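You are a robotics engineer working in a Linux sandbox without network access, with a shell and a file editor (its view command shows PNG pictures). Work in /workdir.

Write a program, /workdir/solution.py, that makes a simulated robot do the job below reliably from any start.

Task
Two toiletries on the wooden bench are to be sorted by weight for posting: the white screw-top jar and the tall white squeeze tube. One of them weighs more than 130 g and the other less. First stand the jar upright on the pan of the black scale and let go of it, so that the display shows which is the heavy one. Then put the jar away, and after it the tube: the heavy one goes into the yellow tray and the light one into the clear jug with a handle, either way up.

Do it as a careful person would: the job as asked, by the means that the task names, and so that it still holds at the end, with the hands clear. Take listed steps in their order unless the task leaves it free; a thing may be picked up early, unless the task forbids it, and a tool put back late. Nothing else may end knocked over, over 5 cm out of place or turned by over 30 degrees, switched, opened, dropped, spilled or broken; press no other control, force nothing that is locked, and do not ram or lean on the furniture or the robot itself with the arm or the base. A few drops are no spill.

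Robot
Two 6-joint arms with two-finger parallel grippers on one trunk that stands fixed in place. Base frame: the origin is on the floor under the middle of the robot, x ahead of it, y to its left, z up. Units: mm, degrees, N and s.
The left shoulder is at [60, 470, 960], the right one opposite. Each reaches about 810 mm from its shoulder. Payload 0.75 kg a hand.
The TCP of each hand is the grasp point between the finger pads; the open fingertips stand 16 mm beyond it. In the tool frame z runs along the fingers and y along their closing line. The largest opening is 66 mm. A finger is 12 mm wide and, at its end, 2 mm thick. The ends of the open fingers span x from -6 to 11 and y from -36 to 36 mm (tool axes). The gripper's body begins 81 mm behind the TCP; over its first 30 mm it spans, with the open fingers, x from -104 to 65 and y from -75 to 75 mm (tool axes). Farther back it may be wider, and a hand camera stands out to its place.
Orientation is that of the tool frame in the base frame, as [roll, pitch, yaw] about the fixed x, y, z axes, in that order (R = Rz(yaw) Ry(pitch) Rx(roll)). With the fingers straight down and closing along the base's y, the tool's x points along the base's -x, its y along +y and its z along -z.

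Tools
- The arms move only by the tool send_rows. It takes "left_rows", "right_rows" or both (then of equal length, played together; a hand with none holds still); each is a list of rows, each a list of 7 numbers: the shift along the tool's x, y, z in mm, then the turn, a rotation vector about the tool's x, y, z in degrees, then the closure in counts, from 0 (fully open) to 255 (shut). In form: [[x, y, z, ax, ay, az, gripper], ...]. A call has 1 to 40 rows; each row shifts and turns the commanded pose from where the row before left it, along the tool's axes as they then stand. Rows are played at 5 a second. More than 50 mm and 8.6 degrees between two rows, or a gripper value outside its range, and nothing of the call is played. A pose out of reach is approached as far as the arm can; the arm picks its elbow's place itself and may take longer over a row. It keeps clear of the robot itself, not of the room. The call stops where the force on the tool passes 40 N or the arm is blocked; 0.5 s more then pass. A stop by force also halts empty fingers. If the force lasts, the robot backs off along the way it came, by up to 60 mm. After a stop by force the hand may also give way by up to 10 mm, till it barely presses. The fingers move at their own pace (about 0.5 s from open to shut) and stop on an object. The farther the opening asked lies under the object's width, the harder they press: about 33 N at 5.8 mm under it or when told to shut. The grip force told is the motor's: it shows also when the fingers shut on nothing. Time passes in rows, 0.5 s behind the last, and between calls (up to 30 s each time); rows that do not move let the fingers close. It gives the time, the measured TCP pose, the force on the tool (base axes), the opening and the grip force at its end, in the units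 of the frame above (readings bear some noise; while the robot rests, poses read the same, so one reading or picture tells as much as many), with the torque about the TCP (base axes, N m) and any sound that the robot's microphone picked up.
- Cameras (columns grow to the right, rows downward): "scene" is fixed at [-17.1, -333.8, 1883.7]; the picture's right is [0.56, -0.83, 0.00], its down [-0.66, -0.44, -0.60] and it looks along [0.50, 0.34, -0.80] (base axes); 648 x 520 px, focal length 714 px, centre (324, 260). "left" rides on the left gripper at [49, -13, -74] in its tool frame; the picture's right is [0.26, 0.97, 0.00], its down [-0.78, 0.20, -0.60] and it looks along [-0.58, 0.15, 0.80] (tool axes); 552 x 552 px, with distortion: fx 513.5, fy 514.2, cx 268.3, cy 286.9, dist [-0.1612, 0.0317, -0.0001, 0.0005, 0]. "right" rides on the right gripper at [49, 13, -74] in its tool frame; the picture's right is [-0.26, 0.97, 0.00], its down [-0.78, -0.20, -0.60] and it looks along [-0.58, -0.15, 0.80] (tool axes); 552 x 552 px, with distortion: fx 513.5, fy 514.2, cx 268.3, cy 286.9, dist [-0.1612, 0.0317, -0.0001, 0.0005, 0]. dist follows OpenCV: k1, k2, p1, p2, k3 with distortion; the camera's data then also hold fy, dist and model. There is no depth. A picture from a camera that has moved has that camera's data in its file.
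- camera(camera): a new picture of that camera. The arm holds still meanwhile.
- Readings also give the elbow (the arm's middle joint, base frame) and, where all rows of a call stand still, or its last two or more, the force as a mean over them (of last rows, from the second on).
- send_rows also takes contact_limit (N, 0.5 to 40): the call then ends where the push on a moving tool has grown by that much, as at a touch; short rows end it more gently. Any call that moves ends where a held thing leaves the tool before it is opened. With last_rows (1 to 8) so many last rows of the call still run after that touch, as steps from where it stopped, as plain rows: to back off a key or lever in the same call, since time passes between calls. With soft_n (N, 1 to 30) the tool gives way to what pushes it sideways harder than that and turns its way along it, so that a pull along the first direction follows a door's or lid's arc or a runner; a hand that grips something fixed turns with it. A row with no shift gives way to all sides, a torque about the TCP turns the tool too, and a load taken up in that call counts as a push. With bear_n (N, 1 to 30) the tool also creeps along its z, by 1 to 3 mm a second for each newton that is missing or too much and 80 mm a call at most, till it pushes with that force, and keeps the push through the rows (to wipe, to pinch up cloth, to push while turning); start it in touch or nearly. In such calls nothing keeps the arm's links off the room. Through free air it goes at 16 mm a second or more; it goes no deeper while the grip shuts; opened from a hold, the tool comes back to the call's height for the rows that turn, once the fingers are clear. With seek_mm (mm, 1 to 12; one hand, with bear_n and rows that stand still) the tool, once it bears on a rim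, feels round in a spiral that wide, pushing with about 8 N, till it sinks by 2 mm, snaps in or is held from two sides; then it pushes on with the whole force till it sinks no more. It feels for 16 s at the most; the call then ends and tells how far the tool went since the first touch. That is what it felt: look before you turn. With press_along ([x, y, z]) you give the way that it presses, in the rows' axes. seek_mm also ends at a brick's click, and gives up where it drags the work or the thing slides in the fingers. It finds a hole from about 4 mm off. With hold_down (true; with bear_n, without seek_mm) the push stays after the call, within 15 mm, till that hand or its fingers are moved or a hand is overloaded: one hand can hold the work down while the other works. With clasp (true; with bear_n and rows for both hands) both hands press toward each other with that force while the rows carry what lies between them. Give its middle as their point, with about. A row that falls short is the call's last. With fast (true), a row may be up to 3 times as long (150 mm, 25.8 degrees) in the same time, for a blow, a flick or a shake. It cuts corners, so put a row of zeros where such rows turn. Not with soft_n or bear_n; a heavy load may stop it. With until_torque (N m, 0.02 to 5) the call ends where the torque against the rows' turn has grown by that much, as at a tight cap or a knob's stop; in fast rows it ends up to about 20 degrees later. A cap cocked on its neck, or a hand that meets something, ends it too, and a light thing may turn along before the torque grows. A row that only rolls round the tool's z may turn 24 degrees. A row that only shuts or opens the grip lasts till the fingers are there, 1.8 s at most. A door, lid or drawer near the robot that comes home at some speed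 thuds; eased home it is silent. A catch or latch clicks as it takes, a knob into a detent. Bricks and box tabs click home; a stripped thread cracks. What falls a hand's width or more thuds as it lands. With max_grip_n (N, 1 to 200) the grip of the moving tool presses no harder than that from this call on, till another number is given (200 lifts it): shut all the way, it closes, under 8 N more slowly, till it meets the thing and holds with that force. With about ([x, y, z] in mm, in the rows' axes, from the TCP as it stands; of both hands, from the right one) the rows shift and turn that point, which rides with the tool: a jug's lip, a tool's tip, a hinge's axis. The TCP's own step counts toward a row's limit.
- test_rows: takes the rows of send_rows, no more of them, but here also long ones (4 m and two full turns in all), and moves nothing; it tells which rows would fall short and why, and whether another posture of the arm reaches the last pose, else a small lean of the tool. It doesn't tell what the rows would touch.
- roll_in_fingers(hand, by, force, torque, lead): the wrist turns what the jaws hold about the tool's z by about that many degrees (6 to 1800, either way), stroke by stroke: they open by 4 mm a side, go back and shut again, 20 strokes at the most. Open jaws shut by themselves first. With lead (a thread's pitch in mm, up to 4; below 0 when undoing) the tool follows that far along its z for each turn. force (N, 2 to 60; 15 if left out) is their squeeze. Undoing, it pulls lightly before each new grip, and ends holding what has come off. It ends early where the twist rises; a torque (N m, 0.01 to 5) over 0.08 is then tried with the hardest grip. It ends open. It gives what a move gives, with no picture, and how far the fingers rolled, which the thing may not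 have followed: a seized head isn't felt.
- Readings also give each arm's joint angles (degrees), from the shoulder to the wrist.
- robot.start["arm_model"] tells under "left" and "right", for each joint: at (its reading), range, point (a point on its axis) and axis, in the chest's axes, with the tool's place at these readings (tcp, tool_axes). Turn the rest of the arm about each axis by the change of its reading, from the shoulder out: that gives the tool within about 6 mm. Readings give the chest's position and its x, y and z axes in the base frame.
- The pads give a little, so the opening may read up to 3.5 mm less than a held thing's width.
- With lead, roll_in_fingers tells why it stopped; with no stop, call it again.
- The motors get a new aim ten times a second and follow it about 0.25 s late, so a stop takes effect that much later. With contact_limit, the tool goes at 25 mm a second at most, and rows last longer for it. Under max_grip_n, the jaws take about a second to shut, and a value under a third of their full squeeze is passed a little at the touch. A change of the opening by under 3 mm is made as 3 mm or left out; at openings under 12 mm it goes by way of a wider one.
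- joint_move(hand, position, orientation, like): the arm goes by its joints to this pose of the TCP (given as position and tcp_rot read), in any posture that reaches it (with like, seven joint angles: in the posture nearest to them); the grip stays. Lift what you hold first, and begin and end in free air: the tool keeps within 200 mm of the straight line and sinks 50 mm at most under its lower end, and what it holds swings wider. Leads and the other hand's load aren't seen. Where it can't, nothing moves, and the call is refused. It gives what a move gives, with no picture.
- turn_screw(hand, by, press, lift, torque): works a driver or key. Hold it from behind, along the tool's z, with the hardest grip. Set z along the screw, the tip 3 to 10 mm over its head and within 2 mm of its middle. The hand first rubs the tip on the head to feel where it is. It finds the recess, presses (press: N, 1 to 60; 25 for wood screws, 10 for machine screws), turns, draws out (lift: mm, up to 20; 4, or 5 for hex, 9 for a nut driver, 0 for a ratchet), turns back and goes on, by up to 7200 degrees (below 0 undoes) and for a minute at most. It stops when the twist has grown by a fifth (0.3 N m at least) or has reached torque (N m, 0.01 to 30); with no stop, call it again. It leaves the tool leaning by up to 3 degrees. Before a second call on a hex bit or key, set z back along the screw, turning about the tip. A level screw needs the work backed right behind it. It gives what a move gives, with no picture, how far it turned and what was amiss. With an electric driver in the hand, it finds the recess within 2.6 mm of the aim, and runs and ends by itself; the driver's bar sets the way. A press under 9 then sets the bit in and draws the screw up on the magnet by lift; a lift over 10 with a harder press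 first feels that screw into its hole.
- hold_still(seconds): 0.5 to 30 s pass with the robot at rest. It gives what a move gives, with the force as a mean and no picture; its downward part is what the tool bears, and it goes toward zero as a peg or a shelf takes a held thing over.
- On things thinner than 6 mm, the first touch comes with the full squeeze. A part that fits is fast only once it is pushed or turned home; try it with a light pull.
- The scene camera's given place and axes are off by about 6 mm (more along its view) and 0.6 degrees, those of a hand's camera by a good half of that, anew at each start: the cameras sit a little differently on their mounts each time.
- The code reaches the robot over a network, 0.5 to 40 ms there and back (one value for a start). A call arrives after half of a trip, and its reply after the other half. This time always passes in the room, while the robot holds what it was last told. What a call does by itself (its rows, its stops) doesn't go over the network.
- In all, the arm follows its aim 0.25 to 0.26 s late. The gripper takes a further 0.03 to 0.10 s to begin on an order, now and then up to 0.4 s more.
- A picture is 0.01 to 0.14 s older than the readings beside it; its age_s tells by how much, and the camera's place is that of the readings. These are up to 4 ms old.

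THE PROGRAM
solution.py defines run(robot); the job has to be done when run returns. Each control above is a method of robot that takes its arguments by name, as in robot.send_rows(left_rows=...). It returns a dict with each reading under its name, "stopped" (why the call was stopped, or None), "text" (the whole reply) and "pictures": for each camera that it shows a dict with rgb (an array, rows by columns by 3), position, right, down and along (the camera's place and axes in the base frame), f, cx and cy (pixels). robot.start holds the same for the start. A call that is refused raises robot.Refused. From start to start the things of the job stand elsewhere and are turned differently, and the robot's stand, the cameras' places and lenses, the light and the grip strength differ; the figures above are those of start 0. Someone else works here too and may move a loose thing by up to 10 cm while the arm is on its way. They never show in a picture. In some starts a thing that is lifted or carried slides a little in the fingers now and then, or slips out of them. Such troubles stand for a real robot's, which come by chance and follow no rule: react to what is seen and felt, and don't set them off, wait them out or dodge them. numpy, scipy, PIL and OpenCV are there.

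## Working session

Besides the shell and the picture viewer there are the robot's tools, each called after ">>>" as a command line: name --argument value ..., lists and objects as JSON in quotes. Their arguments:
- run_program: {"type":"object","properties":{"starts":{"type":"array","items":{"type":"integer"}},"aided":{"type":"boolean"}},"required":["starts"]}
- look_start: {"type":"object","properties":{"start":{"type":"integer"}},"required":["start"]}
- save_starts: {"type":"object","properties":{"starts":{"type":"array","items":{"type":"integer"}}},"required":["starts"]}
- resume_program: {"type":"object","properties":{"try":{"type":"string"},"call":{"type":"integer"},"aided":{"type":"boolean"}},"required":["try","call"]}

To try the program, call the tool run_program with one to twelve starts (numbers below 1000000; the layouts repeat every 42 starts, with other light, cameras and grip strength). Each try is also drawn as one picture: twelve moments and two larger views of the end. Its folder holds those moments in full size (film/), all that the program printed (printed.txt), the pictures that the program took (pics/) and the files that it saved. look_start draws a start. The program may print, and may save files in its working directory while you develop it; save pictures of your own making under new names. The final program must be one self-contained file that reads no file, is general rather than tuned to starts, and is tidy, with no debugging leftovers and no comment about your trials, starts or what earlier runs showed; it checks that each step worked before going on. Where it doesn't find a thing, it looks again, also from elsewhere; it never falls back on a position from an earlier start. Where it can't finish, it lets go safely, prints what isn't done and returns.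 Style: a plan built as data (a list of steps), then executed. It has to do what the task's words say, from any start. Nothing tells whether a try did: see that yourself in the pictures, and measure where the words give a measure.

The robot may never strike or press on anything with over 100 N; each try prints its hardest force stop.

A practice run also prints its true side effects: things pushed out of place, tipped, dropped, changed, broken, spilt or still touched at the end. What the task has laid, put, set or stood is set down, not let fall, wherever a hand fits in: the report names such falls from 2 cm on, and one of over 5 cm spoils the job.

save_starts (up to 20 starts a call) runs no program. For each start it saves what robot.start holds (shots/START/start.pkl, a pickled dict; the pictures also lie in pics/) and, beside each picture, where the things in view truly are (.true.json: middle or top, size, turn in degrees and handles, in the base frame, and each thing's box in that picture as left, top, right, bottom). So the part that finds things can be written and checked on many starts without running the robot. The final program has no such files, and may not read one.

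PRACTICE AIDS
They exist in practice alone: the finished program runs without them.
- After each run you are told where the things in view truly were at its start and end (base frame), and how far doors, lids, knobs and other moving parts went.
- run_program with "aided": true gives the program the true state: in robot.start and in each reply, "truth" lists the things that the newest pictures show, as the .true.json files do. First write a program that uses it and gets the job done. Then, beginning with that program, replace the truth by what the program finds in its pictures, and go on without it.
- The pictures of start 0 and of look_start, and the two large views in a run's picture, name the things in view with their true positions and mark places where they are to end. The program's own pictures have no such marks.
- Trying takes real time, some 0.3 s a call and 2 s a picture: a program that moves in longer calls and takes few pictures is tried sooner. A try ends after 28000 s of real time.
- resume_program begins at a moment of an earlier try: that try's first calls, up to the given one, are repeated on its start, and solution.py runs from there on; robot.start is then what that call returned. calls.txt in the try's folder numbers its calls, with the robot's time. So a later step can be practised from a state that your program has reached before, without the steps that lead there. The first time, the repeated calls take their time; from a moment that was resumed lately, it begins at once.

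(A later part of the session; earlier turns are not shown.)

View /workdir/dev/m1.png

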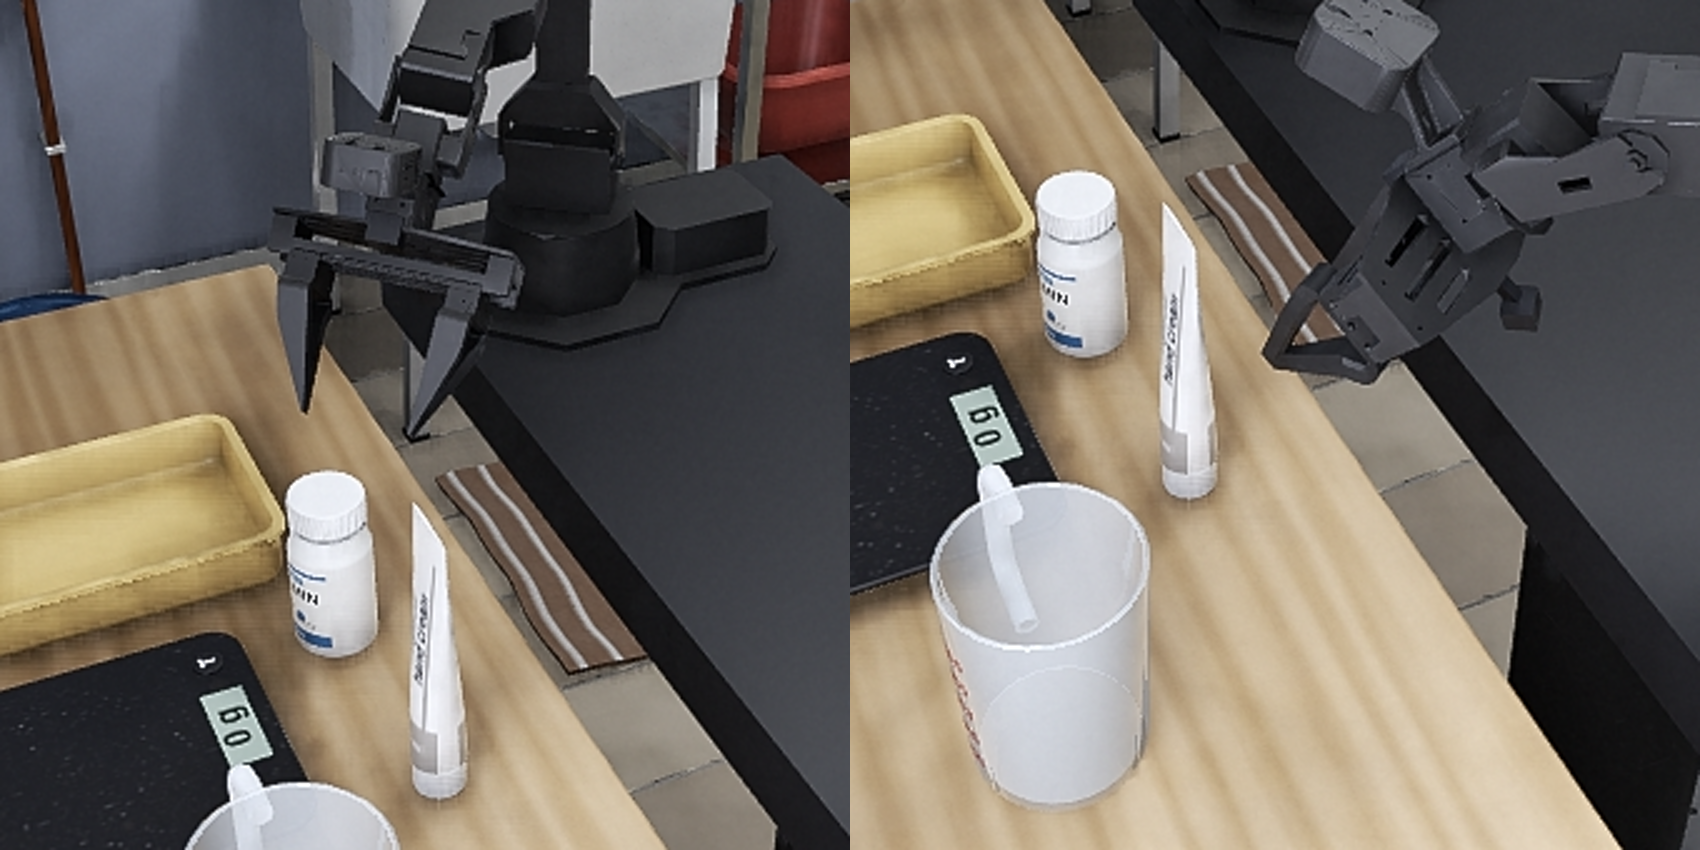

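```bash
cd /workdir; cat > solution.py <<'E'
import numpy as np, pickle
from scipy.spatial.transform import Rotation as Rot
np.set_printoptions(precision=1,suppress=True)
Z=np.array([0,0,1.])
def tool(head,tilt):
    h,t=np.radians([head,tilt])
    z=np.array([np.sin(t)*np.cos(h),np.sin(t)*np.sin(h),-np.cos(t)]); y=np.array([-np.sin(h),np.cos(h),0])
    return np.column_stack([np.cross(y,z),y,z])
LOG=[];MOV=[]
class Arm:
    def __init__(s,robot,side):
        s.r=robot; s.side=side; s.read(robot.start); s.cp=s.p.copy(); s.cR=s.R.copy(); s.g=0
        s.sh=np.array([60,470 if side=='left' else -470,960.]); s.home=(s.cp.copy(),s.cR.copy()); s.held=False
    def read(s,o):
        s.o=o; s.p=np.array(o[s.side+'_position']); s.R=Rot.from_euler('xyz',o[s.side+'_tcp_rot'],degrees=True).as_matrix(); s.w=o[s.side+'_opening']
    def az(s,p): return np.degrees(np.arctan2(p[1]-s.sh[1],p[0]-s.sh[0]))
    def ok(s,p,R): return np.linalg.norm(p-200*R[:,2]-s.sh)<597
    def go(s,p,R,step=25,hold=0,**k):
        p=np.array(p,float); rv=Rot.from_matrix(s.cR.T@R).as_rotvec()
        n=max(1,int(np.ceil(max(np.linalg.norm(p-s.cp)/step,np.degrees(np.linalg.norm(rv))/6))))
        rows=[]; Rc=s.cR
        for i in range(n):
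            rows.append([*(Rc.T@(p-s.cp)/n),*np.degrees(rv/n),s.g]); Rc=Rc@Rot.from_rotvec(rv/n).as_matrix()
        rows+=[[0]*6+[s.g]]*hold
        o=s.r.send_rows(**{s.side+'_rows':[[float(v) for v in r] for r in rows]},**k); s.cp,s.cR=p,R; s.read(o)
        MOV.append((s.side,p,R,o[s.side+'_joint angles'],s.p,s.R,s.held,o['stopped']))
        print(s.side,'t',o['time_s'],'cmd',p,'err',s.p-p,'F',o[s.side+'_force'],'w',s.w,o[s.side+'_finger_force'],o['stopped'],[l for l in o['text'].split('\n') if not l.startswith(('left','right','chest','time'))])
        if o['stopped']: s.cp,s.cR=s.p.copy(),s.R.copy()
        return o
    def exact(s,p,R,**k):
        s.go(p,R,**k)
        for i in range(3):
            if np.linalg.norm(s.p-p)<2.5: break
            s.go(s.cp+(p-s.p)*0.9,R)
    def grip(s,g,**k): s.g=g; s.go(s.cp,s.cR,hold=2,**k)
def run(robot):
    try: run2(robot)
    except AssertionError as e: print('FAIL',e)
    pickle.dump((LOG,MOV),open('log.pkl','wb'))
def run2(robot):
    Rr=Arm(robot,'right'); L=Arm(robot,'left'); T={}
    def upd(o):
        for x in o['truth']:
            c=np.array(x.get('centre',x.get('top')))
            if x['name'] in T and np.linalg.norm(c-T[x['name']]['c'])>1.5: print('    moved',x['name'],T[x['name']]['c'],'->',c,x.get('tilt'),x.get('yaw'))
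            T[x['name']]=dict(x,c=c)
    upd(robot.start)
    def shot(c,tag):
        o=robot.camera(camera=c); p=o['pictures'][c]; upd(o)
        a=L if c=='left' else Rr
        LOG.append(dict(cam=c,tag=tag,pic=p,truth=pickle.loads(pickle.dumps(T)),now=o['truth'],p=a.p,R=a.R,w=a.w,q=a.o[a.side+'_joint angles']))
    def foot(n): return np.array([*T[n]['c'][:2],T[n]['foot_top_z'][0]])
    def transfer(a,n,h,dest,lift,heads=(None,None),tilts=range(20,80,3),hover=40,g_open=0):
        for attempt in range(3):
            p=foot(n)+h*Z; d=dest()+h*Z
            h0=a.az(p) if heads[0] is None else heads[0]; h1=a.az(d) if heads[1] is None else heads[1]
            t=[t for t in tilts if a.ok(p+30*Z,tool(h0,t)) and a.ok(d+hover*Z,tool(h1,t))]
            assert t,'no reach'; t=t[0]; R0=tool(h0,t); R1=tool(h1,t); print('transfer',n,a.side,'tilt',t)
            top=foot(n)[2]+T[n]['size'][2]
            back=(top+45-p[2])/np.cos(np.radians(t)) if t<50 else 90
            pre=p-back*R0[:,2]
            a.go(np.array([*pre[:2],max(pre[2],1130)]),R0,step=40) 
            a.go(pre,R0); shot(a.side,'pre '+n); shot('scene','pre '+n)
            if np.linalg.norm(foot(n)+h*Z-p)>4: continue
            a.exact(p-45*R0[:,2],R0); shot(a.side,'near '+n)
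            if np.linalg.norm(foot(n)+h*Z-p)>4: a.go(pre,R0); continue
            a.exact(p,R0,step=12); shot(a.side,'at '+n)
            if np.linalg.norm(foot(n)+h*Z-p)>4: a.go(pre,R0); continue
            break
        a.grip(255); a.held=True; shot(a.side,'gripped '+n); assert a.w>3
        a.go(a.cp+30*Z,R0,step=10); shot(a.side,'lifted '+n)
        up=p.copy(); up[2]=max(p[2],d[2])+lift
        while not a.ok(up,R0): up-=5*np.array([np.cos(np.radians(a.az(p))),np.sin(np.radians(a.az(p))),0])
        o=a.go(up,R0,step=20); 
        if not o['stopped']: o=a.go(d+hover*Z,R1,step=20)
        shot(a.side,'hover '+n); shot('scene','hover '+n)
        assert not o['stopped'],'lost'
        off=foot(n)-(a.p-h*Z); print('off',off,'tilt',T[n]['tilt'])
        d=dest()+h*Z-off
        a.exact(d+hover*Z,R1)
        a.go(a.cp-(hover-10)*Z,R1,step=12); shot(a.side,'low '+n)
        for i in range(12):
            z=a.p[2]; a.go(a.cp-4*Z,R1)
            if z-a.p[2]<1 and a.p[2]<d[2]+4: break
        shot(a.side,'down '+n)
        a.grip(g_open); a.held=False; shot(a.side,'open '+n)
        a.go(a.cp-110*R1[:,2]+20*Z,R1); shot(a.side,'back '+n);shot('scene','back '+n)
        a.g=0
    pan=lambda: T['dosing scale pan']['c']+[-25,0,0]
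    tray=lambda: T['pocket finds tray inside']['c']+[-10,0,0]
    def jug():
        x=T['measuring jug']; y=np.radians(x['yaw']); return np.array([x['c'][0]+21.5*np.cos(y),x['c'][1]+21.5*np.sin(y),907])
    transfer(Rr,'vitamin jar',68,pan,40)
    Rr.go(*Rr.home,step=40)
    d=T['dosing scale pan']['c']+[-100,0,0]
    L.go([380,330,1170],tool(-35,0),step=40)
    e=d+[-20,110,190]
    while not L.ok(e,tool(-70,10)): e+=[-4,3,0]
    L.go(e,tool(-70,10)); shot('left','display'); shot('scene','display')
    if int(T['vitamin jar']['c'][0]+robot.start['pictures']['scene']['position'][0])%2:
        L.go([380,330,1170],tool(-35,0),step=40); transfer(L,'vitamin jar',101,jug,135,hover=135,g_open=40); L.go(*L.home,step=40)
        transfer(Rr,'hand cream tube',110,tray,60,heads=(70,None),hover=60); Rr.go(*Rr.home,step=40)
    else:
        L.go(*L.home,step=40)
        transfer(Rr,'vitamin jar',68,tray,50,hover=50); Rr.go(*Rr.home,step=40)
        transfer(L,'hand cream tube',148,jug,135,heads=(-85,None),hover=135); L.go(*L.home,step=40)
    shot('scene','end')
E
```

```text
(no output)
```

>>> run_program --starts '[1,2,4,5,6,7]' --aided true

```text
start 1: the program ran to its end; ended at 27 s after 35 calls; force stops 0; side effects: none; picture: runs/005_start1/film.png
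truly, at the start (base frame, mm): vitamin jar middle [410.0, -50.0, 951.0], turned 90.0 degrees; dosing scale pan top [598.0, 20.0, 918.0], turned -90.0 degrees; pocket finds tray inside top [520.0, -180.0, 904.0], turned -180.0 degrees; hand cream tube middle [400.0, 90.0, 990.0], turned 90.0 degrees; measuring jug middle [520.0, 198.0, 963.0], turned 90.0 degrees; door key middle [340.0, 460.0, 901.0], turned 130.0 degrees; coin middle [340.0, 520.0, 901.0], turned 90.0 degrees; coat button middle [340.0, 590.0, 902.0], turned 90.0 degrees; sorting bench right drawer middle [499.0, 437.0, 781.0], slid to 0.0 (shut 0.0, open 336.0); pocket finds tray middle [520.0, -180.0, 920.0], turned -180.0 degrees; ultraviolet steriliser start button middle [662.0, 390.0, 918.0], slid to -0.0 (shut 0.0, open 3.0); toothbrush middle [564.0, 732.0, 906.0], turned -158.0 degrees
truly, at the end (base frame, mm): vitamin jar middle [446.0, -42.0, 951.0], turned 45.0 degrees; dosing scale pan top [598.0, 20.0, 918.0], turned -90.0 degrees; pocket finds tray inside top [520.0, -180.0, 904.0], turned -180.0 degrees; hand cream tube middle [400.0, 90.0, 990.0], turned 90.0 degrees; measuring jug middle [520.0, 198.0, 963.0], turned 90.0 degrees; vitamin jar lid middle [446.0, -42.0, 998.0], turned 45.0 degrees; dosing scale tare button middle [494.0, -35.0, 919.0], slid to -0.0 (shut 0.0, open 2.0); pocket finds tray middle [520.0, -180.0, 920.0], turned -180.0 degrees; dosing scale middle [580.0, 20.0, 909.0], turned -90.0 degrees; sorting bench far right drawer middle [499.0, -133.0, 781.0], slid to 0.0 (shut 0.0, open 336.0); door key middle [340.0, 460.0, 901.0], turned 130.0 degrees; coin middle [340.0, 520.0, 901.0], turned 90.0 degrees; coat button middle [340.0, 590.0, 902.0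], turned 90.0 degrees; travel soap case lid middle [719.0, -280.0, 932.0], turned to -0.0 degrees (shut 0.0, open 120.0); travel soap case middle [720.0, -280.0, 911.0], turned -90.0 degrees; sorting bench right drawer middle [499.0, 437.0, 781.0], slid to 0.0 (shut 0.0, open 336.0)
truly, parts that move: sorting bench right drawer slides from 0 (shut) to 336 (open) mm: 0 at the start, 0 to 0 on the way, 0 at the end; ultraviolet steriliser start button slides from 0 (shut) to 3 (open) mm: -0 at the start, -0 to -0 on the way, -0 at the end; dosing scale tare button slides from 0 (shut) to 2 (open) mm: -0 at the start, -0 to -0 on the way, -0 at the end; sorting bench far right drawer slides from 0 (shut) to 336 (open) mm: 0 at the start, 0 to 0 on the way, 0 at the end; travel soap case lid turns from 0 (shut) to 120 (open) degrees: -0 at the start, -0 to -0 on the way, -0 at the end
2.2 -2.3 -3.7] F [-7.7, -9.7, 0.5] w 66.0 0.1 None []
right t 6.2 cmd [ 389.9  -74.4 1000.3] err [-1.9 -0.8 -2.1] F [-9.9, -10.7, -1.5] w 66.0 0.1 None []
right t 7.5 cmd [410. -50. 968.] err [-1.9 -3.8 -2.9] F [-9.0, -9.5, 2.4] w 66.0 0.0 None []
right t 8.3 cmd [411.7 -46.6 970.6] err [-0.8 -3.8 -3.5] F [-9.5, -11.4, -1.8] w 66.0 0.0 None []
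    moved vitamin jar [410. -50. 951.] -> [422. -48. 951.] 0 77.0
    moved vitamin jar lid [410. -50. 998.] -> [422. -48. 998.] 0 77.0
right t 9.6 cmd [ 365.9 -103.  1025.9] err [  0.6   3.2 -13.7] F [10.0, 11.5, -2.4] w 66.0 0.0 None []
transfer vitamin jar right tilt 50
right t 10.7 cmd [ 377.1 -100.3 1130. ] err [ -1.8   4.1 -21.4] F [1.1, 3.2, -8.8] w 66.0 0.2 None []
right t 12.2 cmd [ 377.1 -100.3 1025.9] err [-1.2  0.3  1.8] F [-1.2, 1.1, 6.1] w 66.0 0.1 None []
right t 13.2 cmd [399.6 -74.2 996.9] err [-3.9 -4.8 -3.5] F [-8.2, -9.6, 0.5] w 66.0 0.1 None []
right t 13.9 cmd [ 403.   -69.8 1000.1] err [-2.2 -3.1 -2.8] F [-7.7, -11.2, -1.7] w 66.0 0.1 None []
right t 15.2 cmd [422. -48. 968.] err [-2.4 -4.1 -3.6] F [-10.0, -9.9, 2.7] w 66.0 0.0 None []
right t 16.0 cmd [424.2 -44.3 971.2] err [-0.9 -3.  -3.6] F [-8.7, -12.5, -0.2] w 66.0 0.1 None []
    moved vitamin jar [422. -48. 951.] -> [435. -44. 951.] 0 64.0
    moved vitamin jar lid [422. -48. 998.] -> [435. -44. 998.] 0 64.0
right t 17.4 cmd [ 377.1 -100.3 1025.9] err [  1.5   4.1 -14.2] F [9.2, 13.9, -2.9] w 66.0 0.2 None []
transfer vitamin jar right tilt 50
right t 18.5 cmd [ 389.4  -95.7 1130. ] err [ -2.5   2.6 -18.7] F [2.0, 1.8, -8.3] w 66.0 0.0 None []
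right t 20.0 cmd [ 389.4  -95.7 1025.9] err [-1.6 -0.3  3.2] F [-1.0, 1.5, 6.4] w 66.0 0.1 None []
right t 21.0 cmd [412.2 -69.9 996.9] err [-2.4 -3.4 -2.5] F [-9.3, -9.2, 0.1] w 66.0 0.1 None []
right t 21.7 cmd [414.4 -66.8 999.2] err [-1.1 -2.9 -3. ] F [-8.1, -11.9, -0.8] w 66.0 0.1 None []
right t 23.0 cmd [435. -44. 968.] err [-3.9 -4.4 -2. ] F [-10.3, -10.2, 2.9] w 66.0 0.0 None []
right t 23.7 cmd [438.5 -40.  969.8] err [-3.5 -3.5 -3.1] F [-10.4, -13.4, -0.3] w 66.0 0.1 None []
    moved vitamin jar [435. -44. 951.] -> [447. -42. 952.] 1 45.0
    moved vitamin jar lid [435. -44. 998.] -> [448. -42. 999.] 1 45.0
right t 25.0 cmd [ 389.4  -95.7 1025.9] err [  1.2   4.7 -17.5] F [10.4, 11.4, -1.7] w 66.0 0.1 None []
right t 26.6 cmd [ 389.4  -95.7 1025.9] err [  0.8   3.1 -18.7] F [7.4, 11.1, -4.3] w 0.0 25.5 None []
    moved vitamin jar lid [448. -42. 999.] -> [446. -42. 998.] 0 45.0
FAIL

start 2: the program ran to its end; ended at 90 s after 110 calls; force stops 0; side effects: finds tray was pushed out of place; picture: runs/005_start2/film.png
truly, at the start (base frame, mm): vitamin jar middle [410.0, -50.0, 951.0], turned 90.0 degrees; dosing scale pan top [598.0, 20.0, 918.0], turned -90.0 degrees; pocket finds tray inside top [520.0, -180.0, 904.0], turned -180.0 degrees; hand cream tube middle [400.0, 90.0, 990.0], turned 90.0 degrees; measuring jug middle [520.0, 198.0, 963.0], turned 90.0 degrees; door key middle [340.0, 460.0, 901.0], turned 130.0 degrees; coin middle [340.0, 520.0, 901.0], turned 90.0 degrees; coat button middle [340.0, 590.0, 902.0], turned 90.0 degrees; sorting bench right drawer middle [499.0, 437.0, 781.0], slid to 0.0 (shut 0.0, open 336.0); ultraviolet steriliser start button middle [662.0, 390.0, 918.0], slid to -0.0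 (shut 0.0, open 3.0); pocket finds tray middle [520.0, -180.0, 920.0], turned -180.0 degrees; toothbrush middle [564.0, 732.0, 906.0], turned -158.0 degrees
truly, at the end (base frame, mm): vitamin jar middle [755.0, -141.0, 925.0], turned 0.0 degrees; dosing scale pan top [598.0, 20.0, 918.0], turned -90.0 degrees; pocket finds tray inside top [492.0, -341.0, 904.0], turned -176.0 degrees; hand cream tube middle [519.0, 221.0, 994.0], turned 146.0 degrees; measuring jug middle [520.0, 198.0, 963.0], turned 90.0 degrees; pocket finds tray middle [492.0, -341.0, 920.0], turned -176.0 degrees
truly, parts that move: sorting bench right drawer slides from 0 (shut) to 336 (open) mm: 0 at the start, 0 to 0 on the way, 0 at the end; ultraviolet steriliser start button slides from 0 (shut) to 3 (open) mm: -0 at the start, -0 to -0 on the way, -0 at the end; dosing scale tare button slides from 0 (shut) to 2 (open) mm: -0 at the start, -0 to -0 on the way, -0 at the end; travel soap case lid turns from 0 (shut) to 120 (open) degrees: -0 at the start, -0 to -0 on the way, -0 at the end; mending chest elastic drawer slides from 0 (shut) to 125 (open) mm: 0 at the start, 0 to 0 on the way, 0 at the end; ultraviolet steriliser lid turns from 0 (shut) to 100 (open) degrees: -0 at the start, -0 to -0 on the way, -0 at the end; hand vacuum power button slides from 0 (shut) to 2 (open) mm: -0 at the start, -0 to -0 on the way, -0 at the end; mending chest pegs drawer slides from 0 (shut) to 125 (open) mm: 0 at the start, 0 to 0 on the way, 0 at the end
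0.0
right t 63.5 cmd [ 300.5 -469.7 1158.3] err [-2.4  0.8  0.8] F [-8.1, 0.6, -10.2] w 65.9 0.0 None []
transfer hand cream tube left tilt 29
left t 67.0 cmd [ 396.3  132.5 1130. ] err [-1.   3.2 -3.6] F [-14.5, 10.6, -10.2] w 65.9 0.1 None []
left t 67.7 cmd [ 396.3  132.5 1125. ] err [1.2 0.6 1.8] F [4.1, -2.6, 7.6] w 65.9 0.1 None []
    moved vitamin jar [ 759. -141.  925.] -> [ 755. -141.  925.] 90 0.0
left t 68.7 cmd [ 398.1  111.7 1087.4] err [1.1 2.2 4. ] F [3.2, -1.6, 7.9] w 65.9 0.1 None []
left t 69.4 cmd [ 397.1  109.8 1083.7] err [1.5 1.5 3.5] F [3.5, -1.9, 7.4] w 65.9 0.0 None []
    moved vitamin jar lid [758. -94. 925.] -> [755. -94. 925.] 90 0.0
left t 70.7 cmd [ 400.   90. 1048.] err [1.7 2.8 2. ] F [3.6, -1.7, 7.8] w 65.9 0.0 None []
left t 71.4 cmd [ 398.5   87.5 1046.2] err [1.2 2.1 1.5] F [3.6, -1.8, 7.7] w 65.9 0.0 None []
left t 73.0 cmd [ 398.5   87.5 1046.2] err [1.2 1.5 0.8] F [0.4, 1.1, 5.2] w 12.2 33.5 None []
left t 74.1 cmd [ 398.5   87.5 1076.2] err [-0.3  1.4 -5.4] F [-15.5, 13.3, -10.5] w 12.2 33.0 None []
    moved hand cream tube [400.  90. 990.] -> [ 398.   90. 1014.] 0 90.0
left t 75.8 cmd [ 400.   90. 1190.] err [ 1.1 -0.3 -4.8] F [-19.2, 16.4, -19.9] w 12.2 33.0 None []
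left t 78.3 cmd [ 520.   219.5 1190. ] err [-0.8 -2.  -2.5] F [-23.5, 12.8, -20.5] w 12.2 33.0 None []
    moved hand cream tube [ 398.   90. 1014.] -> [ 518.  217. 1134.] 2 147.0
off [-1.2 -0.5  3.5] tilt 2
left t 79.1 cmd [ 521.2  220.  1186.5] err [ 1.4 -1.7 -2.7] F [10.3, -5.5, 11.8] w 12.2 32.9 None []
left t 79.8 cmd [ 519.9  221.5 1188.9] err [ 2.8 -3.1 -6.1] F [2.3, -2.2, 1.9] w 12.2 33.3 None []
left t 80.5 cmd [ 518.6  223.  1192.3] err [ 2.5 -2.9 -8.1] F [-17.7, 9.6, -19.4] w 12.2 33.1 None []
left t 83.2 cmd [ 518.6  223.  1067.3] err [  3.2  -2.  -17.3] F [19.7, -10.5, 4.7] w 12.2 32.8 None []
    moved hand cream tube [ 518.  217. 1134.] -> [519. 221. 996.] 1 146.0
left t 83.9 cmd [ 518.6  223.  1063.3] err [  2.5  -1.6 -15.7] F [19.2, -10.1, 6.7] w 12.2 32.9 None []
left t 84.7 cmd [ 518.6  223.  1059.3] err [  2.7  -1.7 -11.8] F [16.1, -10.2, 8.2] w 12.2 32.9 None []
    moved hand cream tube [519. 221. 996.] -> [519. 221. 994.] 1 146.0
left t 86.2 cmd [ 518.6  223.  1059.3] err [  2.5  -1.7 -12. ] F [13.4, -8.3, 6.2] w 65.6 0.0 None []
left t 87.9 cmd [ 471.8  248.5 1175.5] err [  4.8  -2.  -17.5] F [-0.5, 1.4, -8.7] w 65.6 0.1 None []
left t 90.0 cmd [ 300.3  469.8 1157.6] err [ 6.3 -1.1  0. ] F [11.5, -0.7, 9.7] w 65.6 0.1 None []

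start 4: the program ran to its end; ended at 45 s after 55 calls; force stops 1, the hardest at 40 N; side effects: vitamin jar is still touched; picture: runs/005_start4/film.png
truly, at the start (base frame, mm): vitamin jar middle [410.0, -50.0, 951.0], turned 90.0 degrees; dosing scale pan top [598.0, 20.0, 918.0], turned -90.0 degrees; pocket finds tray inside top [520.0, -180.0, 904.0], turned -180.0 degrees; hand cream tube middle [400.0, 90.0, 990.0], turned 90.0 degrees; measuring jug middle [520.0, 198.0, 963.0], turned 90.0 degrees; door key middle [340.0, 460.0, 901.0], turned 130.0 degrees; coin middle [340.0, 520.0, 901.0], turned 90.0 degrees; coat button middle [340.0, 590.0, 902.0], turned 90.0 degrees; sorting bench right drawer middle [499.0, 437.0, 781.0], slid to 0.0 (shut 0.0, open 336.0); pocket finds tray middle [520.0, -180.0, 920.0], turned -180.0 degrees; ultraviolet steriliser start button middle [662.0, 390.0, 918.0], slid to -0.0 (shut 0.0, open 3.0); toothbrush middle [564.0, 732.0, 906.0], turned -158.0 degrees
truly, at the end (base frame, mm): vitamin jar middle [568.0, 13.0, 986.0], turned 84.0 degrees; dosing scale pan top [598.0, 20.0, 918.0], turned -90.0 degrees; pocket finds tray inside top [520.0, -180.0, 904.0], turned -180.0 degrees; hand cream tube middle [400.0, 90.0, 990.0], turned 90.0 degrees; measuring jug middle [520.0, 198.0, 963.0], turned 90.0 degrees; vitamin jar lid middle [569.0, 14.0, 1033.0], turned 84.0 degrees; dosing scale middle [580.0, 20.0, 909.0], turned -90.0 degrees; dosing scale tare button middle [494.0, -35.0, 919.0], slid to -0.0 (shut 0.0, open 2.0); pocket finds tray middle [520.0, -180.0, 920.0], turned -180.0 degrees; door key middle [340.0, 460.0, 901.0], turned 130.0 degrees; coin middle [340.0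, 520.0, 901.0], turned 90.0 degrees; coat button middle [340.0, 590.0, 902.0], turned 90.0 degrees; travel soap case lid middle [719.0, -280.0, 932.0], turned to -0.0 degrees (shut 0.0, open 120.0); travel soap case middle [720.0, -280.0, 911.0], turned -90.0 degrees; hand vacuum middle [860.0, -241.0, 976.0], turned 90.0 degrees; toothbrush middle [564.0, 732.0, 906.0], turned -158.0 degrees
truly, parts that move: sorting bench right drawer slides from 0 (shut) to 336 (open) mm: 0 at the start, 0 to 0 on the way, 0 at the end; ultraviolet steriliser start button slides from 0 (shut) to 3 (open) mm: -0 at the start, -0 to -0 on the way, -0 at the end; dosing scale tare button slides from 0 (shut) to 2 (open) mm: -0 at the start, -0 to -0 on the way, -0 at the end; travel soap case lid turns from 0 (shut) to 120 (open) degrees: -0 at the start, -0 to -0 on the way, -0 at the end; mending chest elastic drawer slides from 0 (shut) to 125 (open) mm: 0 at the start, 0 to 0 on the way, 0 at the end; mending chest ribbon drawer slides from 0 (shut) to 125 (open) mm: 0 at the start, 0 to 0 on the way, 0 at the end; ultraviolet steriliser lid turns from 0 (shut) to 100 (open) degrees: -0 at the start, -0 to -0 on the way, -0 at the end; mending chest pegs drawer slides from 0 (shut) to 125 (open) mm: 0 at the start, 0 to 0 on the way, 0 at the end
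20. 971.] -> [574.  21. 970.] 1 84.0
    moved vitamin jar lid [ 574.   21. 1018.] -> [ 575.   22. 1017.] 1 84.0
right t 20.8 cmd [ 571.3   21.3 1000.3] err [  2.7   1.3 -14.1] F [-2.7, -2.0, -0.4] w 66.0 0.0 None []
    moved vitamin jar lid [ 575.   22. 1017.] -> [ 573.   21. 1016.] 0 84.0
right t 22.4 cmd [ 510.4  -36.9 1091. ] err [  4.6   4.  -21.5] F [17.0, 14.4, 3.6] w 66.0 0.0 None []
right t 25.5 cmd [ 300.4 -470.1 1158.2] err [ 2.1  4.1 -4.4] F [0.0, 0.7, -6.2] w 66.0 0.0 None []
left t 27.2 cmd [ 380.  330. 1170.] err [-1.7  3.9  0.9] F [-14.3, 7.1, -15.3] w 66.0 0.1 None []
left t 29.6 cmd [ 458.  145. 1108.] err [ 0.3  3.3 -1.9] F [-23.8, 17.5, -17.9] w 66.0 0.0 None []
left t 32.5 cmd [ 300.2  470.1 1158.2] err [ 4.3 -1.9 -3.5] F [12.7, -0.1, 8.8] w 66.0 0.1 None []
transfer vitamin jar right tilt 47
right t 35.6 cmd [ 511.   -38.3 1130. ] err [-1.4 -4.  -5.1] F [-15.2, -15.1, -9.4] w 66.0 0.1 None []
right t 36.8 cmd [ 511.   -38.3 1066. ] err [  1.9   1.7 -11.5] F [10.6, 10.0, 5.1] w 66.0 0.1 None []
right t 37.9 cmd [ 549.2   -1.8 1016.7] err [-0.8 -0.2 -6.1] F [-19.4, -16.9, -5.9] w 66.0 0.0 None []
right t 38.6 cmd [ 550.    -1.5 1022.2] err [ 0.   0.6 -6.3] F [-19.3, -18.7, -5.9] w 66.0 0.1 None []
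right t 40.2 cmd [573.  21. 986.] err [-1.8 -1.5 -5. ] F [-23.4, -21.9, -4.8] w 66.0 0.1 None []
right t 40.9 cmd [574.6  22.4 990.5] err [-0.7 -0.7 -4.3] F [-23.2, -22.1, -5.4] w 66.0 0.0 None []
right t 42.2 cmd [574.6  22.4 990.5] err [-0.6 -0.7 -4.4] F [-14.9, -13.0, -1.2] w 48.2 24.1 None []
right t 43.4 cmd [ 574.6   22.4 1020.5] err [ 1.1  0.5 -8.4] F [-22.7, -21.4, -7.7] w 48.2 24.5 None []
    moved vitamin jar [574.  21. 969.] -> [575.  22. 995.] 0 84.0
    moved vitamin jar lid [ 574.   21. 1016.] -> [ 575.   22. 1042.] 0 84.0
right t 44.1 cmd [ 565.8   14.1 1036. ] err [  4.1   3.7 -37.7] F [27.9, 27.7, 3.4] w 48.2 23.6 None []
right t 44.9 cmd [ 510. -180. 1022.] err [ 58.7 194.5 -19.5] F [-23.3, -22.5, -9.5] w 48.2 24.0 stopped in row 2 (right hand): the force on the tool passed its limit at 40 N (the readings are from after the stop); the commanded pose is now the measured one ['stops so far: 1, the hardest at 40 N', 'stopped in row 2 (right hand): the force on the tool passed its limit at 40 N (the readings are from after the stop); the commanded pose is now the measured one']
    moved vitamin jar [575.  22. 995.] -> [568.  13. 986.] 2 84.0
    moved vitamin jar lid [ 575.   22. 1042.] -> [ 569.   14. 1033.] 2 84.0
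FAIL lost

start 5: the program ran to its end; ended at 44 s after 54 calls; force stops 1, the hardest at 40 N; side effects: vitamin jar is still touched; picture: runs/005_start5/film.png
truly, at the start (base frame, mm): vitamin jar middle [410.0, -50.0, 951.0], turned 90.0 degrees; dosing scale pan top [598.0, 20.0, 918.0], turned -90.0 degrees; pocket finds tray inside top [520.0, -180.0, 904.0], turned -180.0 degrees; hand cream tube middle [400.0, 90.0, 990.0], turned 90.0 degrees; measuring jug middle [520.0, 198.0, 963.0], turned 90.0 degrees; door key middle [340.0, 460.0, 901.0], turned 130.0 degrees; coin middle [340.0, 520.0, 901.0], turned 90.0 degrees; coat button middle [340.0, 590.0, 902.0], turned 90.0 degrees; sorting bench right drawer middle [499.0, 437.0, 781.0], slid to 0.0 (shut 0.0, open 336.0); ultraviolet steriliser start button middle [662.0, 390.0, 918.0], slid to -0.0 (shut 0.0, open 3.0); pocket finds tray middle [520.0, -180.0, 920.0], turned -180.0 degrees; toothbrush middle [564.0, 732.0, 906.0], turned -158.0 degrees
truly, at the end (base frame, mm): vitamin jar middle [564.0, 10.0, 975.0], turned 92.0 degrees; dosing scale pan top [598.0, 20.0, 918.0], turned -90.0 degrees; pocket finds tray inside top [520.0, -180.0, 904.0], turned -180.0 degrees; hand cream tube middle [400.0, 90.0, 990.0], turned 90.0 degrees; measuring jug middle [440.0, 187.0, 963.0], turned 89.0 degrees; vitamin jar lid middle [564.0, 11.0, 1022.0], turned 92.0 degrees; dosing scale middle [580.0, 20.0, 909.0], turned -90.0 degrees; dosing scale tare button middle [494.0, -35.0, 919.0], slid to -0.0 (shut 0.0, open 2.0); pocket finds tray middle [520.0, -180.0, 920.0], turned -180.0 degrees; travel soap case lid middle [719.0, -280.0, 932.0], turned to -0.0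 degrees (shut 0.0, open 120.0); travel soap case middle [720.0, -280.0, 911.0], turned -90.0 degrees; hand vacuum middle [860.0, -241.0, 976.0], turned 90.0 degrees; mending chest elastic drawer middle [876.0, 76.0, 1201.0], slid to 0.0 (shut 0.0, open 125.0)
truly, parts that move: sorting bench right drawer slides from 0 (shut) to 336 (open) mm: 0 at the start, 0 to 0 on the way, 0 at the end; ultraviolet steriliser start button slides from 0 (shut) to 3 (open) mm: -0 at the start, -0 to -0 on the way, -0 at the end; dosing scale tare button slides from 0 (shut) to 2 (open) mm: -0 at the start, -0 to -0 on the way, -0 at the end; travel soap case lid turns from 0 (shut) to 120 (open) degrees: -0 at the start, -0 to -0 on the way, -0 at the end; mending chest elastic drawer slides from 0 (shut) to 125 (open) mm: 0 at the start, 0 to 0 on the way, 0 at the end; mending chest pegs drawer slides from 0 (shut) to 125 (open) mm: 0 at the start, 0 to 0 on the way, 0 at the end; ultraviolet steriliser lid turns from 0 (shut) to 100 (open) degrees: -0 at the start, -0 to -0 on the way, -0 at the end
9 0.0 None []
    moved vitamin jar lid [ 574.   22. 1017.] -> [ 575.   21. 1016.] 0 89.0
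right t 21.0 cmd [ 519.   -44.7 1088.2] err [  5.2   4.4 -24.4] F [17.9, 16.4, 2.9] w 65.9 0.0 None []
right t 24.1 cmd [ 300.2 -470.  1158.2] err [ 4.7  2.1 -6. ] F [2.7, 1.1, -6.8] w 65.9 0.0 None []
left t 25.9 cmd [ 380.  330. 1170.] err [-2.   1.6 -0.4] F [-12.4, 4.2, -12.4] w 65.9 0.1 None []
left t 28.2 cmd [ 458.  145. 1108.] err [ 0.8  2.2 -2.2] F [-19.7, 14.6, -12.8] w 65.9 0.1 None []
left t 31.1 cmd [ 300.5  469.7 1158.1] err [ 4.7 -1.9 -1.8] F [9.8, -0.6, 7.2] w 65.9 0.0 None []
transfer vitamin jar right tilt 50
right t 34.3 cmd [ 525.1  -26.6 1130. ] err [ 1.1 -3.9 -5.6] F [-17.5, -17.2, -9.7] w 65.9 0.0 None []
right t 35.6 cmd [ 525.1  -26.6 1043.9] err [  3.3   0.2 -13.7] F [12.1, 11.3, 3.5] w 65.9 0.0 None []
    moved measuring jug [520. 198. 963.] -> [440. 187. 963.] 0 89.0
right t 36.6 cmd [ 550.1   -2.8 1014.9] err [ 0.6 -1.9 -3.5] F [-19.5, -18.3, -5.0] w 65.9 0.1 None []
right t 37.3 cmd [ 549.5   -1.1 1018.1] err [ 2.4 -2.6 -3.3] F [-19.4, -20.0, -6.3] w 65.9 0.1 None []
right t 38.6 cmd [575.  21. 986.] err [ 0.5 -1.  -4.7] F [-23.4, -21.0, -5.2] w 65.9 0.1 None []
right t 39.4 cmd [574.5  21.9 990.2] err [ 1.2 -1.5 -5.1] F [-23.4, -22.5, -4.7] w 65.9 0.0 None []
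right t 40.7 cmd [574.5  21.9 990.2] err [ 1.4 -1.4 -5. ] F [-6.9, -6.9, 1.9] w 48.3 30.1 None []
    moved vitamin jar [574.  21. 969.] -> [568.  26. 969.] 0 93.0
    moved vitamin jar lid [ 574.   21. 1016.] -> [ 568.   26. 1016.] 0 93.0
right t 41.8 cmd [ 574.5   21.9 1020.2] err [ 1.5 -1.5 -8.7] F [-25.7, -24.3, -8.9] w 48.3 30.5 None []
    moved vitamin jar [568.  26. 969.] -> [569.  26. 996.] 0 92.0
    moved vitamin jar lid [ 568.   26. 1016.] -> [ 569.   26. 1043.] 0 92.0
right t 42.6 cmd [ 575.   21. 1036.] err [ 0.8  0.2 -8.3] F [-25.4, -24.4, -9.9] w 48.3 30.0 None []
right t 43.6 cmd [ 510. -180. 1022.] err [ 61.3 183.5 -30.3] F [-21.3, -19.0, -7.9] w 48.3 28.9 stopped in row 3 (right hand): the force on the tool passed its limit at 40 N (the readings are from after the stop); the commanded pose is now the measured one ['stops so far: 1, the hardest at 40 N', 'stopped in row 3 (right hand): the force on the tool passed its limit at 40 N (the readings are from after the stop); the commanded pose is now the measured one']
    moved vitamin jar [569.  26. 996.] -> [564.   9. 976.] 2 92.0
    moved vitamin jar lid [ 569.   26. 1043.] -> [ 564.   10. 1023.] 2 92.0
FAIL lost

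start 6: the program ran to its end; ended at 92 s after 110 calls; force stops 0; side effects: finds tray was pushed out of place; picture: runs/005_start6/film.png
truly, at the start (base frame, mm): vitamin jar middle [410.0, -50.0, 951.0], turned 90.0 degrees; dosing scale pan top [598.0, 20.0, 918.0], turned -90.0 degrees; pocket finds tray inside top [520.0, -180.0, 904.0], turned -180.0 degrees; hand cream tube middle [400.0, 90.0, 990.0], turned 90.0 degrees; measuring jug middle [520.0, 198.0, 963.0], turned 90.0 degrees; door key middle [340.0, 460.0, 901.0], turned 130.0 degrees; coin middle [340.0, 520.0, 901.0], turned 90.0 degrees; coat button middle [340.0, 590.0, 902.0], turned 90.0 degrees; sorting bench right drawer middle [499.0, 437.0, 781.0], slid to 0.0 (shut 0.0, open 336.0); pocket finds tray middle [520.0, -180.0, 920.0], turned -180.0 degrees; ultraviolet steriliser start button middle [662.0, 390.0, 918.0], slid to -0.0 (shut 0.0, open 3.0); toothbrush middle [564.0, 732.0, 906.0], turned -158.0 degrees
truly, at the end (base frame, mm): vitamin jar middle [472.0, -299.0, 955.0], turned 62.0 degrees; dosing scale pan top [598.0, 20.0, 918.0], turned -90.0 degrees; pocket finds tray inside top [482.0, -317.0, 904.0], turned -178.0 degrees; hand cream tube middle [524.0, 220.0, 994.0], turned 146.0 degrees; measuring jug middle [520.0, 198.0, 963.0], turned 90.0 degrees; door key middle [340.0, 460.0, 901.0], turned 130.0 degrees; coin middle [340.0, 520.0, 901.0], turned 90.0 degrees; coat button middle [340.0, 590.0, 902.0], turned 90.0 degrees; vitamin jar lid middle [472.0, -299.0, 1002.0], turned 62.0 degrees; pocket finds tray middle [482.0, -317.0, 920.0], turned -178.0 degrees; toothbrush middle [564.0, 732.0, 906.0], turned -158.0 degrees
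truly, parts that move: sorting bench right drawer slides from 0 (shut) to 336 (open) mm: 0 at the start, 0 to 0 on the way, 0 at the end; ultraviolet steriliser start button slides from 0 (shut) to 3 (open) mm: -0 at the start, -0 to -0 on the way, -0 at the end; dosing scale tare button slides from 0 (shut) to 2 (open) mm: -0 at the start, -0 to -0 on the way, -0 at the end; travel soap case lid turns from 0 (shut) to 120 (open) degrees: -0 at the start, -0 to -0 on the way, -0 at the end; mending chest elastic drawer slides from 0 (shut) to 125 (open) mm: 0 at the start, 0 to 0 on the way, 0 at the end; mending chest ribbon drawer slides from 0 (shut) to 125 (open) mm: 0 at the start, 0 to 0 on the way, 0 at the end; ultraviolet steriliser lid turns from 0 (shut) to 100 (open) degrees: -0 at the start, -0 to -0 on the way, -0 at the end; hand vacuum power button slides from 0 (shut) to 2 (open) mm: -0 at the start, -0 to -0 on the way, -0 at the end
  982.] -> [ 472. -299.  955.] 0 62.0
    moved pocket finds tray inside [ 487. -315.  904.] -> [ 482. -317.  904.] None -178.0
    moved vitamin jar lid [ 492. -301. 1025.] -> [ 472. -299. 1002.] 0 62.0
    moved pocket finds tray [ 487. -315.  920.] -> [ 482. -317.  920.] 0 -178.0
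right t 66.0 cmd [ 300.2 -470.1 1158.4] err [-1.3  1.4 -0.7] F [-9.1, 1.4, -11.0] w 66.0 0.1 None []
transfer hand cream tube left tilt 29
left t 69.6 cmd [ 396.3  132.5 1130. ] err [-0.7  3.9 -3.2] F [-12.2, 10.0, -10.0] w 66.0 0.1 None []
left t 70.3 cmd [ 396.3  132.5 1125. ] err [0.9 1.8 0.7] F [4.1, -2.1, 8.0] w 66.0 0.0 None []
left t 71.3 cmd [ 398.1  111.7 1087.4] err [0.4 1.7 3.2] F [2.2, -1.7, 7.2] w 66.0 0.0 None []
left t 72.0 cmd [ 397.7  110.2 1084.4] err [1.1 1.3 3.2] F [0.1, 1.4, 5.4] w 66.0 0.0 None []
left t 73.4 cmd [ 400.   90. 1048.] err [1.4 1.7 2.8] F [3.0, -1.9, 6.9] w 66.0 0.1 None []
left t 74.1 cmd [ 398.7   88.5 1045.5] err [0.9 1.4 2.7] F [3.5, -1.4, 7.3] w 66.0 0.1 None []
left t 75.9 cmd [ 398.7   88.5 1045.5] err [1.2 0.9 2.2] F [1.0, 0.3, 7.9] w 12.5 31.8 None []
    moved hand cream tube [400.  90. 990.] -> [402.  90. 990.] 0 90.0
left t 77.0 cmd [ 398.7   88.5 1075.5] err [-0.   2.1 -4.5] F [-14.1, 13.2, -9.9] w 12.5 31.9 None []
    moved hand cream tube [402.  90. 990.] -> [ 401.   91. 1013.] 1 91.0
left t 78.8 cmd [ 400.   90. 1190.] err [-0.4  0.2 -4.6] F [-18.9, 16.0, -19.9] w 12.5 32.1 None []
left t 81.6 cmd [ 520.   219.5 1190. ] err [-1.4 -1.8 -2.5] F [-21.9, 11.4, -19.5] w 12.5 31.8 None []
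    moved hand cream tube [ 401.   91. 1013.] -> [ 517.  216. 1136.] 3 148.0
off [-1.6 -1.7  4.5] tilt 3
left t 82.4 cmd [ 521.6  221.2 1185.5] err [ 0.  -2.5 -3.7] F [8.7, -7.4, 11.1] w 12.5 32.6 None []
left t 83.1 cmd [ 521.6  223.4 1188.8] err [ 0.  -2.  -4.9] F [-19.6, 8.7, -17.4] w 12.5 32.4 None []
left t 85.8 cmd [ 521.6  223.4 1063.8] err [  3.2  -2.8 -16.6] F [19.3, -11.7, 4.8] w 12.5 32.0 None []
    moved hand cream tube [ 517.  216. 1136.] -> [521. 219. 995.] 2 146.0
left t 86.6 cmd [ 521.6  223.4 1059.8] err [  2.5  -2.6 -13.5] F [17.7, -9.9, 7.0] w 12.5 32.4 None []
left t 88.2 cmd [ 521.6  223.4 1059.8] err [  2.3  -1.9 -16.3] F [17.6, -9.7, 4.1] w 65.8 0.1 None []
    moved hand cream tube [521. 220. 994.] -> [524. 220. 994.] 0 146.0
left t 89.9 cmd [ 474.8  249.  1176. ] err [  5.2  -1.5 -19.5] F [1.0, 0.0, -9.0] w 65.8 0.0 None []
left t 92.1 cmd [ 300.2  469.8 1158.6] err [ 4.7 -0.9 -2. ] F [11.2, -1.2, 8.3] w 65.8 0.0 None []

start 7: the program ran to its end; ended at 91 s after 109 calls; force stops 0; side effects: finds tray was pushed out of place; picture: runs/005_start7/film.png
truly, at the start (base frame, mm): vitamin jar middle [410.0, -50.0, 951.0], turned 90.0 degrees; dosing scale pan top [598.0, 20.0, 918.0], turned -90.0 degrees; pocket finds tray inside top [520.0, -180.0, 904.0], turned -180.0 degrees; hand cream tube middle [400.0, 90.0, 990.0], turned 90.0 degrees; measuring jug middle [520.0, 198.0, 963.0], turned 90.0 degrees; door key middle [340.0, 460.0, 901.0], turned 130.0 degrees; coin middle [340.0, 520.0, 901.0], turned 90.0 degrees; coat button middle [340.0, 590.0, 902.0], turned 90.0 degrees; sorting bench right drawer middle [499.0, 437.0, 781.0], slid to 0.0 (shut 0.0, open 336.0); pocket finds tray middle [520.0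, -180.0, 920.0], turned -180.0 degrees; ultraviolet steriliser start button middle [662.0, 390.0, 918.0], slid to -0.0 (shut 0.0, open 3.0); toothbrush middle [564.0, 732.0, 906.0], turned -158.0 degrees
truly, at the end (base frame, mm): vitamin jar middle [758.0, -144.0, 925.0], turned -4.0 degrees; dosing scale pan top [598.0, 20.0, 918.0], turned -90.0 degrees; pocket finds tray inside top [496.0, -342.0, 904.0], turned -179.0 degrees; hand cream tube middle [524.0, 218.0, 994.0], turned 147.0 degrees; measuring jug middle [520.0, 198.0, 963.0], turned 90.0 degrees; pocket finds tray middle [496.0, -342.0, 920.0], turned -179.0 degrees
truly, parts that move: sorting bench right drawer slides from 0 (shut) to 336 (open) mm: 0 at the start, 0 to 0 on the way, 0 at the end; ultraviolet steriliser start button slides from 0 (shut) to 3 (open) mm: -0 at the start, -0 to -0 on the way, -0 at the end; dosing scale tare button slides from 0 (shut) to 2 (open) mm: -0 at the start, -0 to -0 on the way, -0 at the end; travel soap case lid turns from 0 (shut) to 120 (open) degrees: -0 at the start, -0 to -0 on the way, -0 at the end; mending chest elastic drawer slides from 0 (shut) to 125 (open) mm: 0 at the start, 0 to 0 on the way, 0 at the end; mending chest ribbon drawer slides from 0 (shut) to 125 (open) mm: 0 at the start, 0 to 0 on the way, 0 at the end; ultraviolet steriliser lid turns from 0 (shut) to 100 (open) degrees: -0 at the start, -0 to -0 on the way, -0 at the end; hand vacuum power button slides from 0 (shut) to 2 (open) mm: -0 at the start, -0 to -0 on the way, -0 at the end
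 -> [ 635. -119.  924.] 91 5.0
right t 62.3 cmd [ 424.9 -318.2 1043.4] err [ 2.9  1.9 -4.7] F [11.8, 3.9, 0.5] w 65.8 0.0 None []
    moved vitamin jar [ 641. -166.  925.] -> [ 763. -145.  925.] 90 -4.0
    moved vitamin jar lid [ 635. -119.  924.] -> [766. -98. 925.] 90 -4.0
right t 64.9 cmd [ 300.7 -469.7 1157.9] err [-2.3  2.3 -2.9] F [-9.1, 0.9, -12.2] w 65.8 0.1 None []
transfer hand cream tube left tilt 29
left t 68.4 cmd [ 396.3  132.5 1130. ] err [-0.3  3.6 -1.8] F [-12.3, 9.7, -7.7] w 66.1 0.0 None []
left t 69.1 cmd [ 396.3  132.5 1125. ] err [1.3 1.2 1.2] F [5.1, -2.0, 7.3] w 66.1 0.1 None []
    moved vitamin jar [ 762. -145.  925.] -> [ 758. -144.  925.] 90 -4.0
left t 70.2 cmd [ 398.1  111.7 1087.4] err [1.2 1.7 3. ] F [1.3, -0.3, 7.4] w 66.1 0.1 None []
left t 70.9 cmd [ 397.   110.2 1084.6] err [0.7 1.2 2.6] F [2.3, -0.9, 7.1] w 66.1 0.1 None []
    moved vitamin jar lid [766. -98. 925.] -> [762. -98. 925.] 90 -4.0
left t 72.2 cmd [ 400.   90. 1048.] err [2.2 1.5 2.4] F [2.8, -0.8, 5.9] w 66.1 0.0 None []
left t 73.0 cmd [ 398.    88.7 1045.8] err [2.2 0.8 1.3] F [4.2, -1.8, 6.8] w 66.1 0.1 None []
left t 74.5 cmd [ 398.    88.7 1045.8] err [ 1.9  0.8 -0.4] F [-1.7, 3.0, 3.5] w 12.2 33.8 None []
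left t 75.7 cmd [ 398.    88.7 1075.8] err [ 0.1  1.9 -8. ] F [-11.5, 9.5, -7.9] w 12.2 32.6 None []
    moved hand cream tube [399.  90. 990.] -> [ 396.   91. 1013.] 1 90.0
left t 77.5 cmd [ 400.   90. 1190.] err [ 0.5 -0.3 -3.1] F [-17.8, 15.7, -18.3] w 12.2 33.0 None []
left t 80.0 cmd [ 520.   219.5 1190. ] err [-2.  -2.9 -4.3] F [-19.0, 10.0, -16.9] w 12.2 32.5 None []
    moved hand cream tube [ 396.   91. 1013.] -> [ 514.  215. 1132.] 1 147.0
off [-4.  -0.6  4.3] tilt 1
left t 80.8 cmd [ 524.   220.1 1185.7] err [-3.4 -0.8 -1.3] F [-17.7, 8.2, -13.3] w 12.2 33.1 None []
left t 81.5 cmd [ 527.1  220.8 1186.9] err [-2.1 -2.3 -1.7] F [-22.6, 11.1, -20.4] w 12.2 32.9 None []
left t 84.3 cmd [ 527.1  220.8 1061.9] err [  2.5  -2.9 -14. ] F [18.1, -10.7, 7.6] w 12.2 32.9 None []
    moved hand cream tube [ 514.  216. 1132.] -> [525. 218. 994.] 1 147.0
left t 85.0 cmd [ 527.1  220.8 1057.9] err [  2.2  -2.7 -10. ] F [17.3, -9.5, 9.5] w 12.2 32.8 None []
left t 87.5 cmd [ 527.1  220.8 1057.9] err [  2.8  -2.  -10. ] F [1.3, 0.1, 1.1] w 66.1 0.0 None []
left t 89.2 cmd [ 480.2  246.3 1174.1] err [  5.2  -4.5 -18.4] F [1.4, -1.1, -7.4] w 66.1 0.0 None []
left t 91.4 cmd [ 300.4  470.  1158.5] err [ 8.  -3.8 -2.2] F [12.1, -0.6, 7.3] w 66.1 0.1 None []
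```

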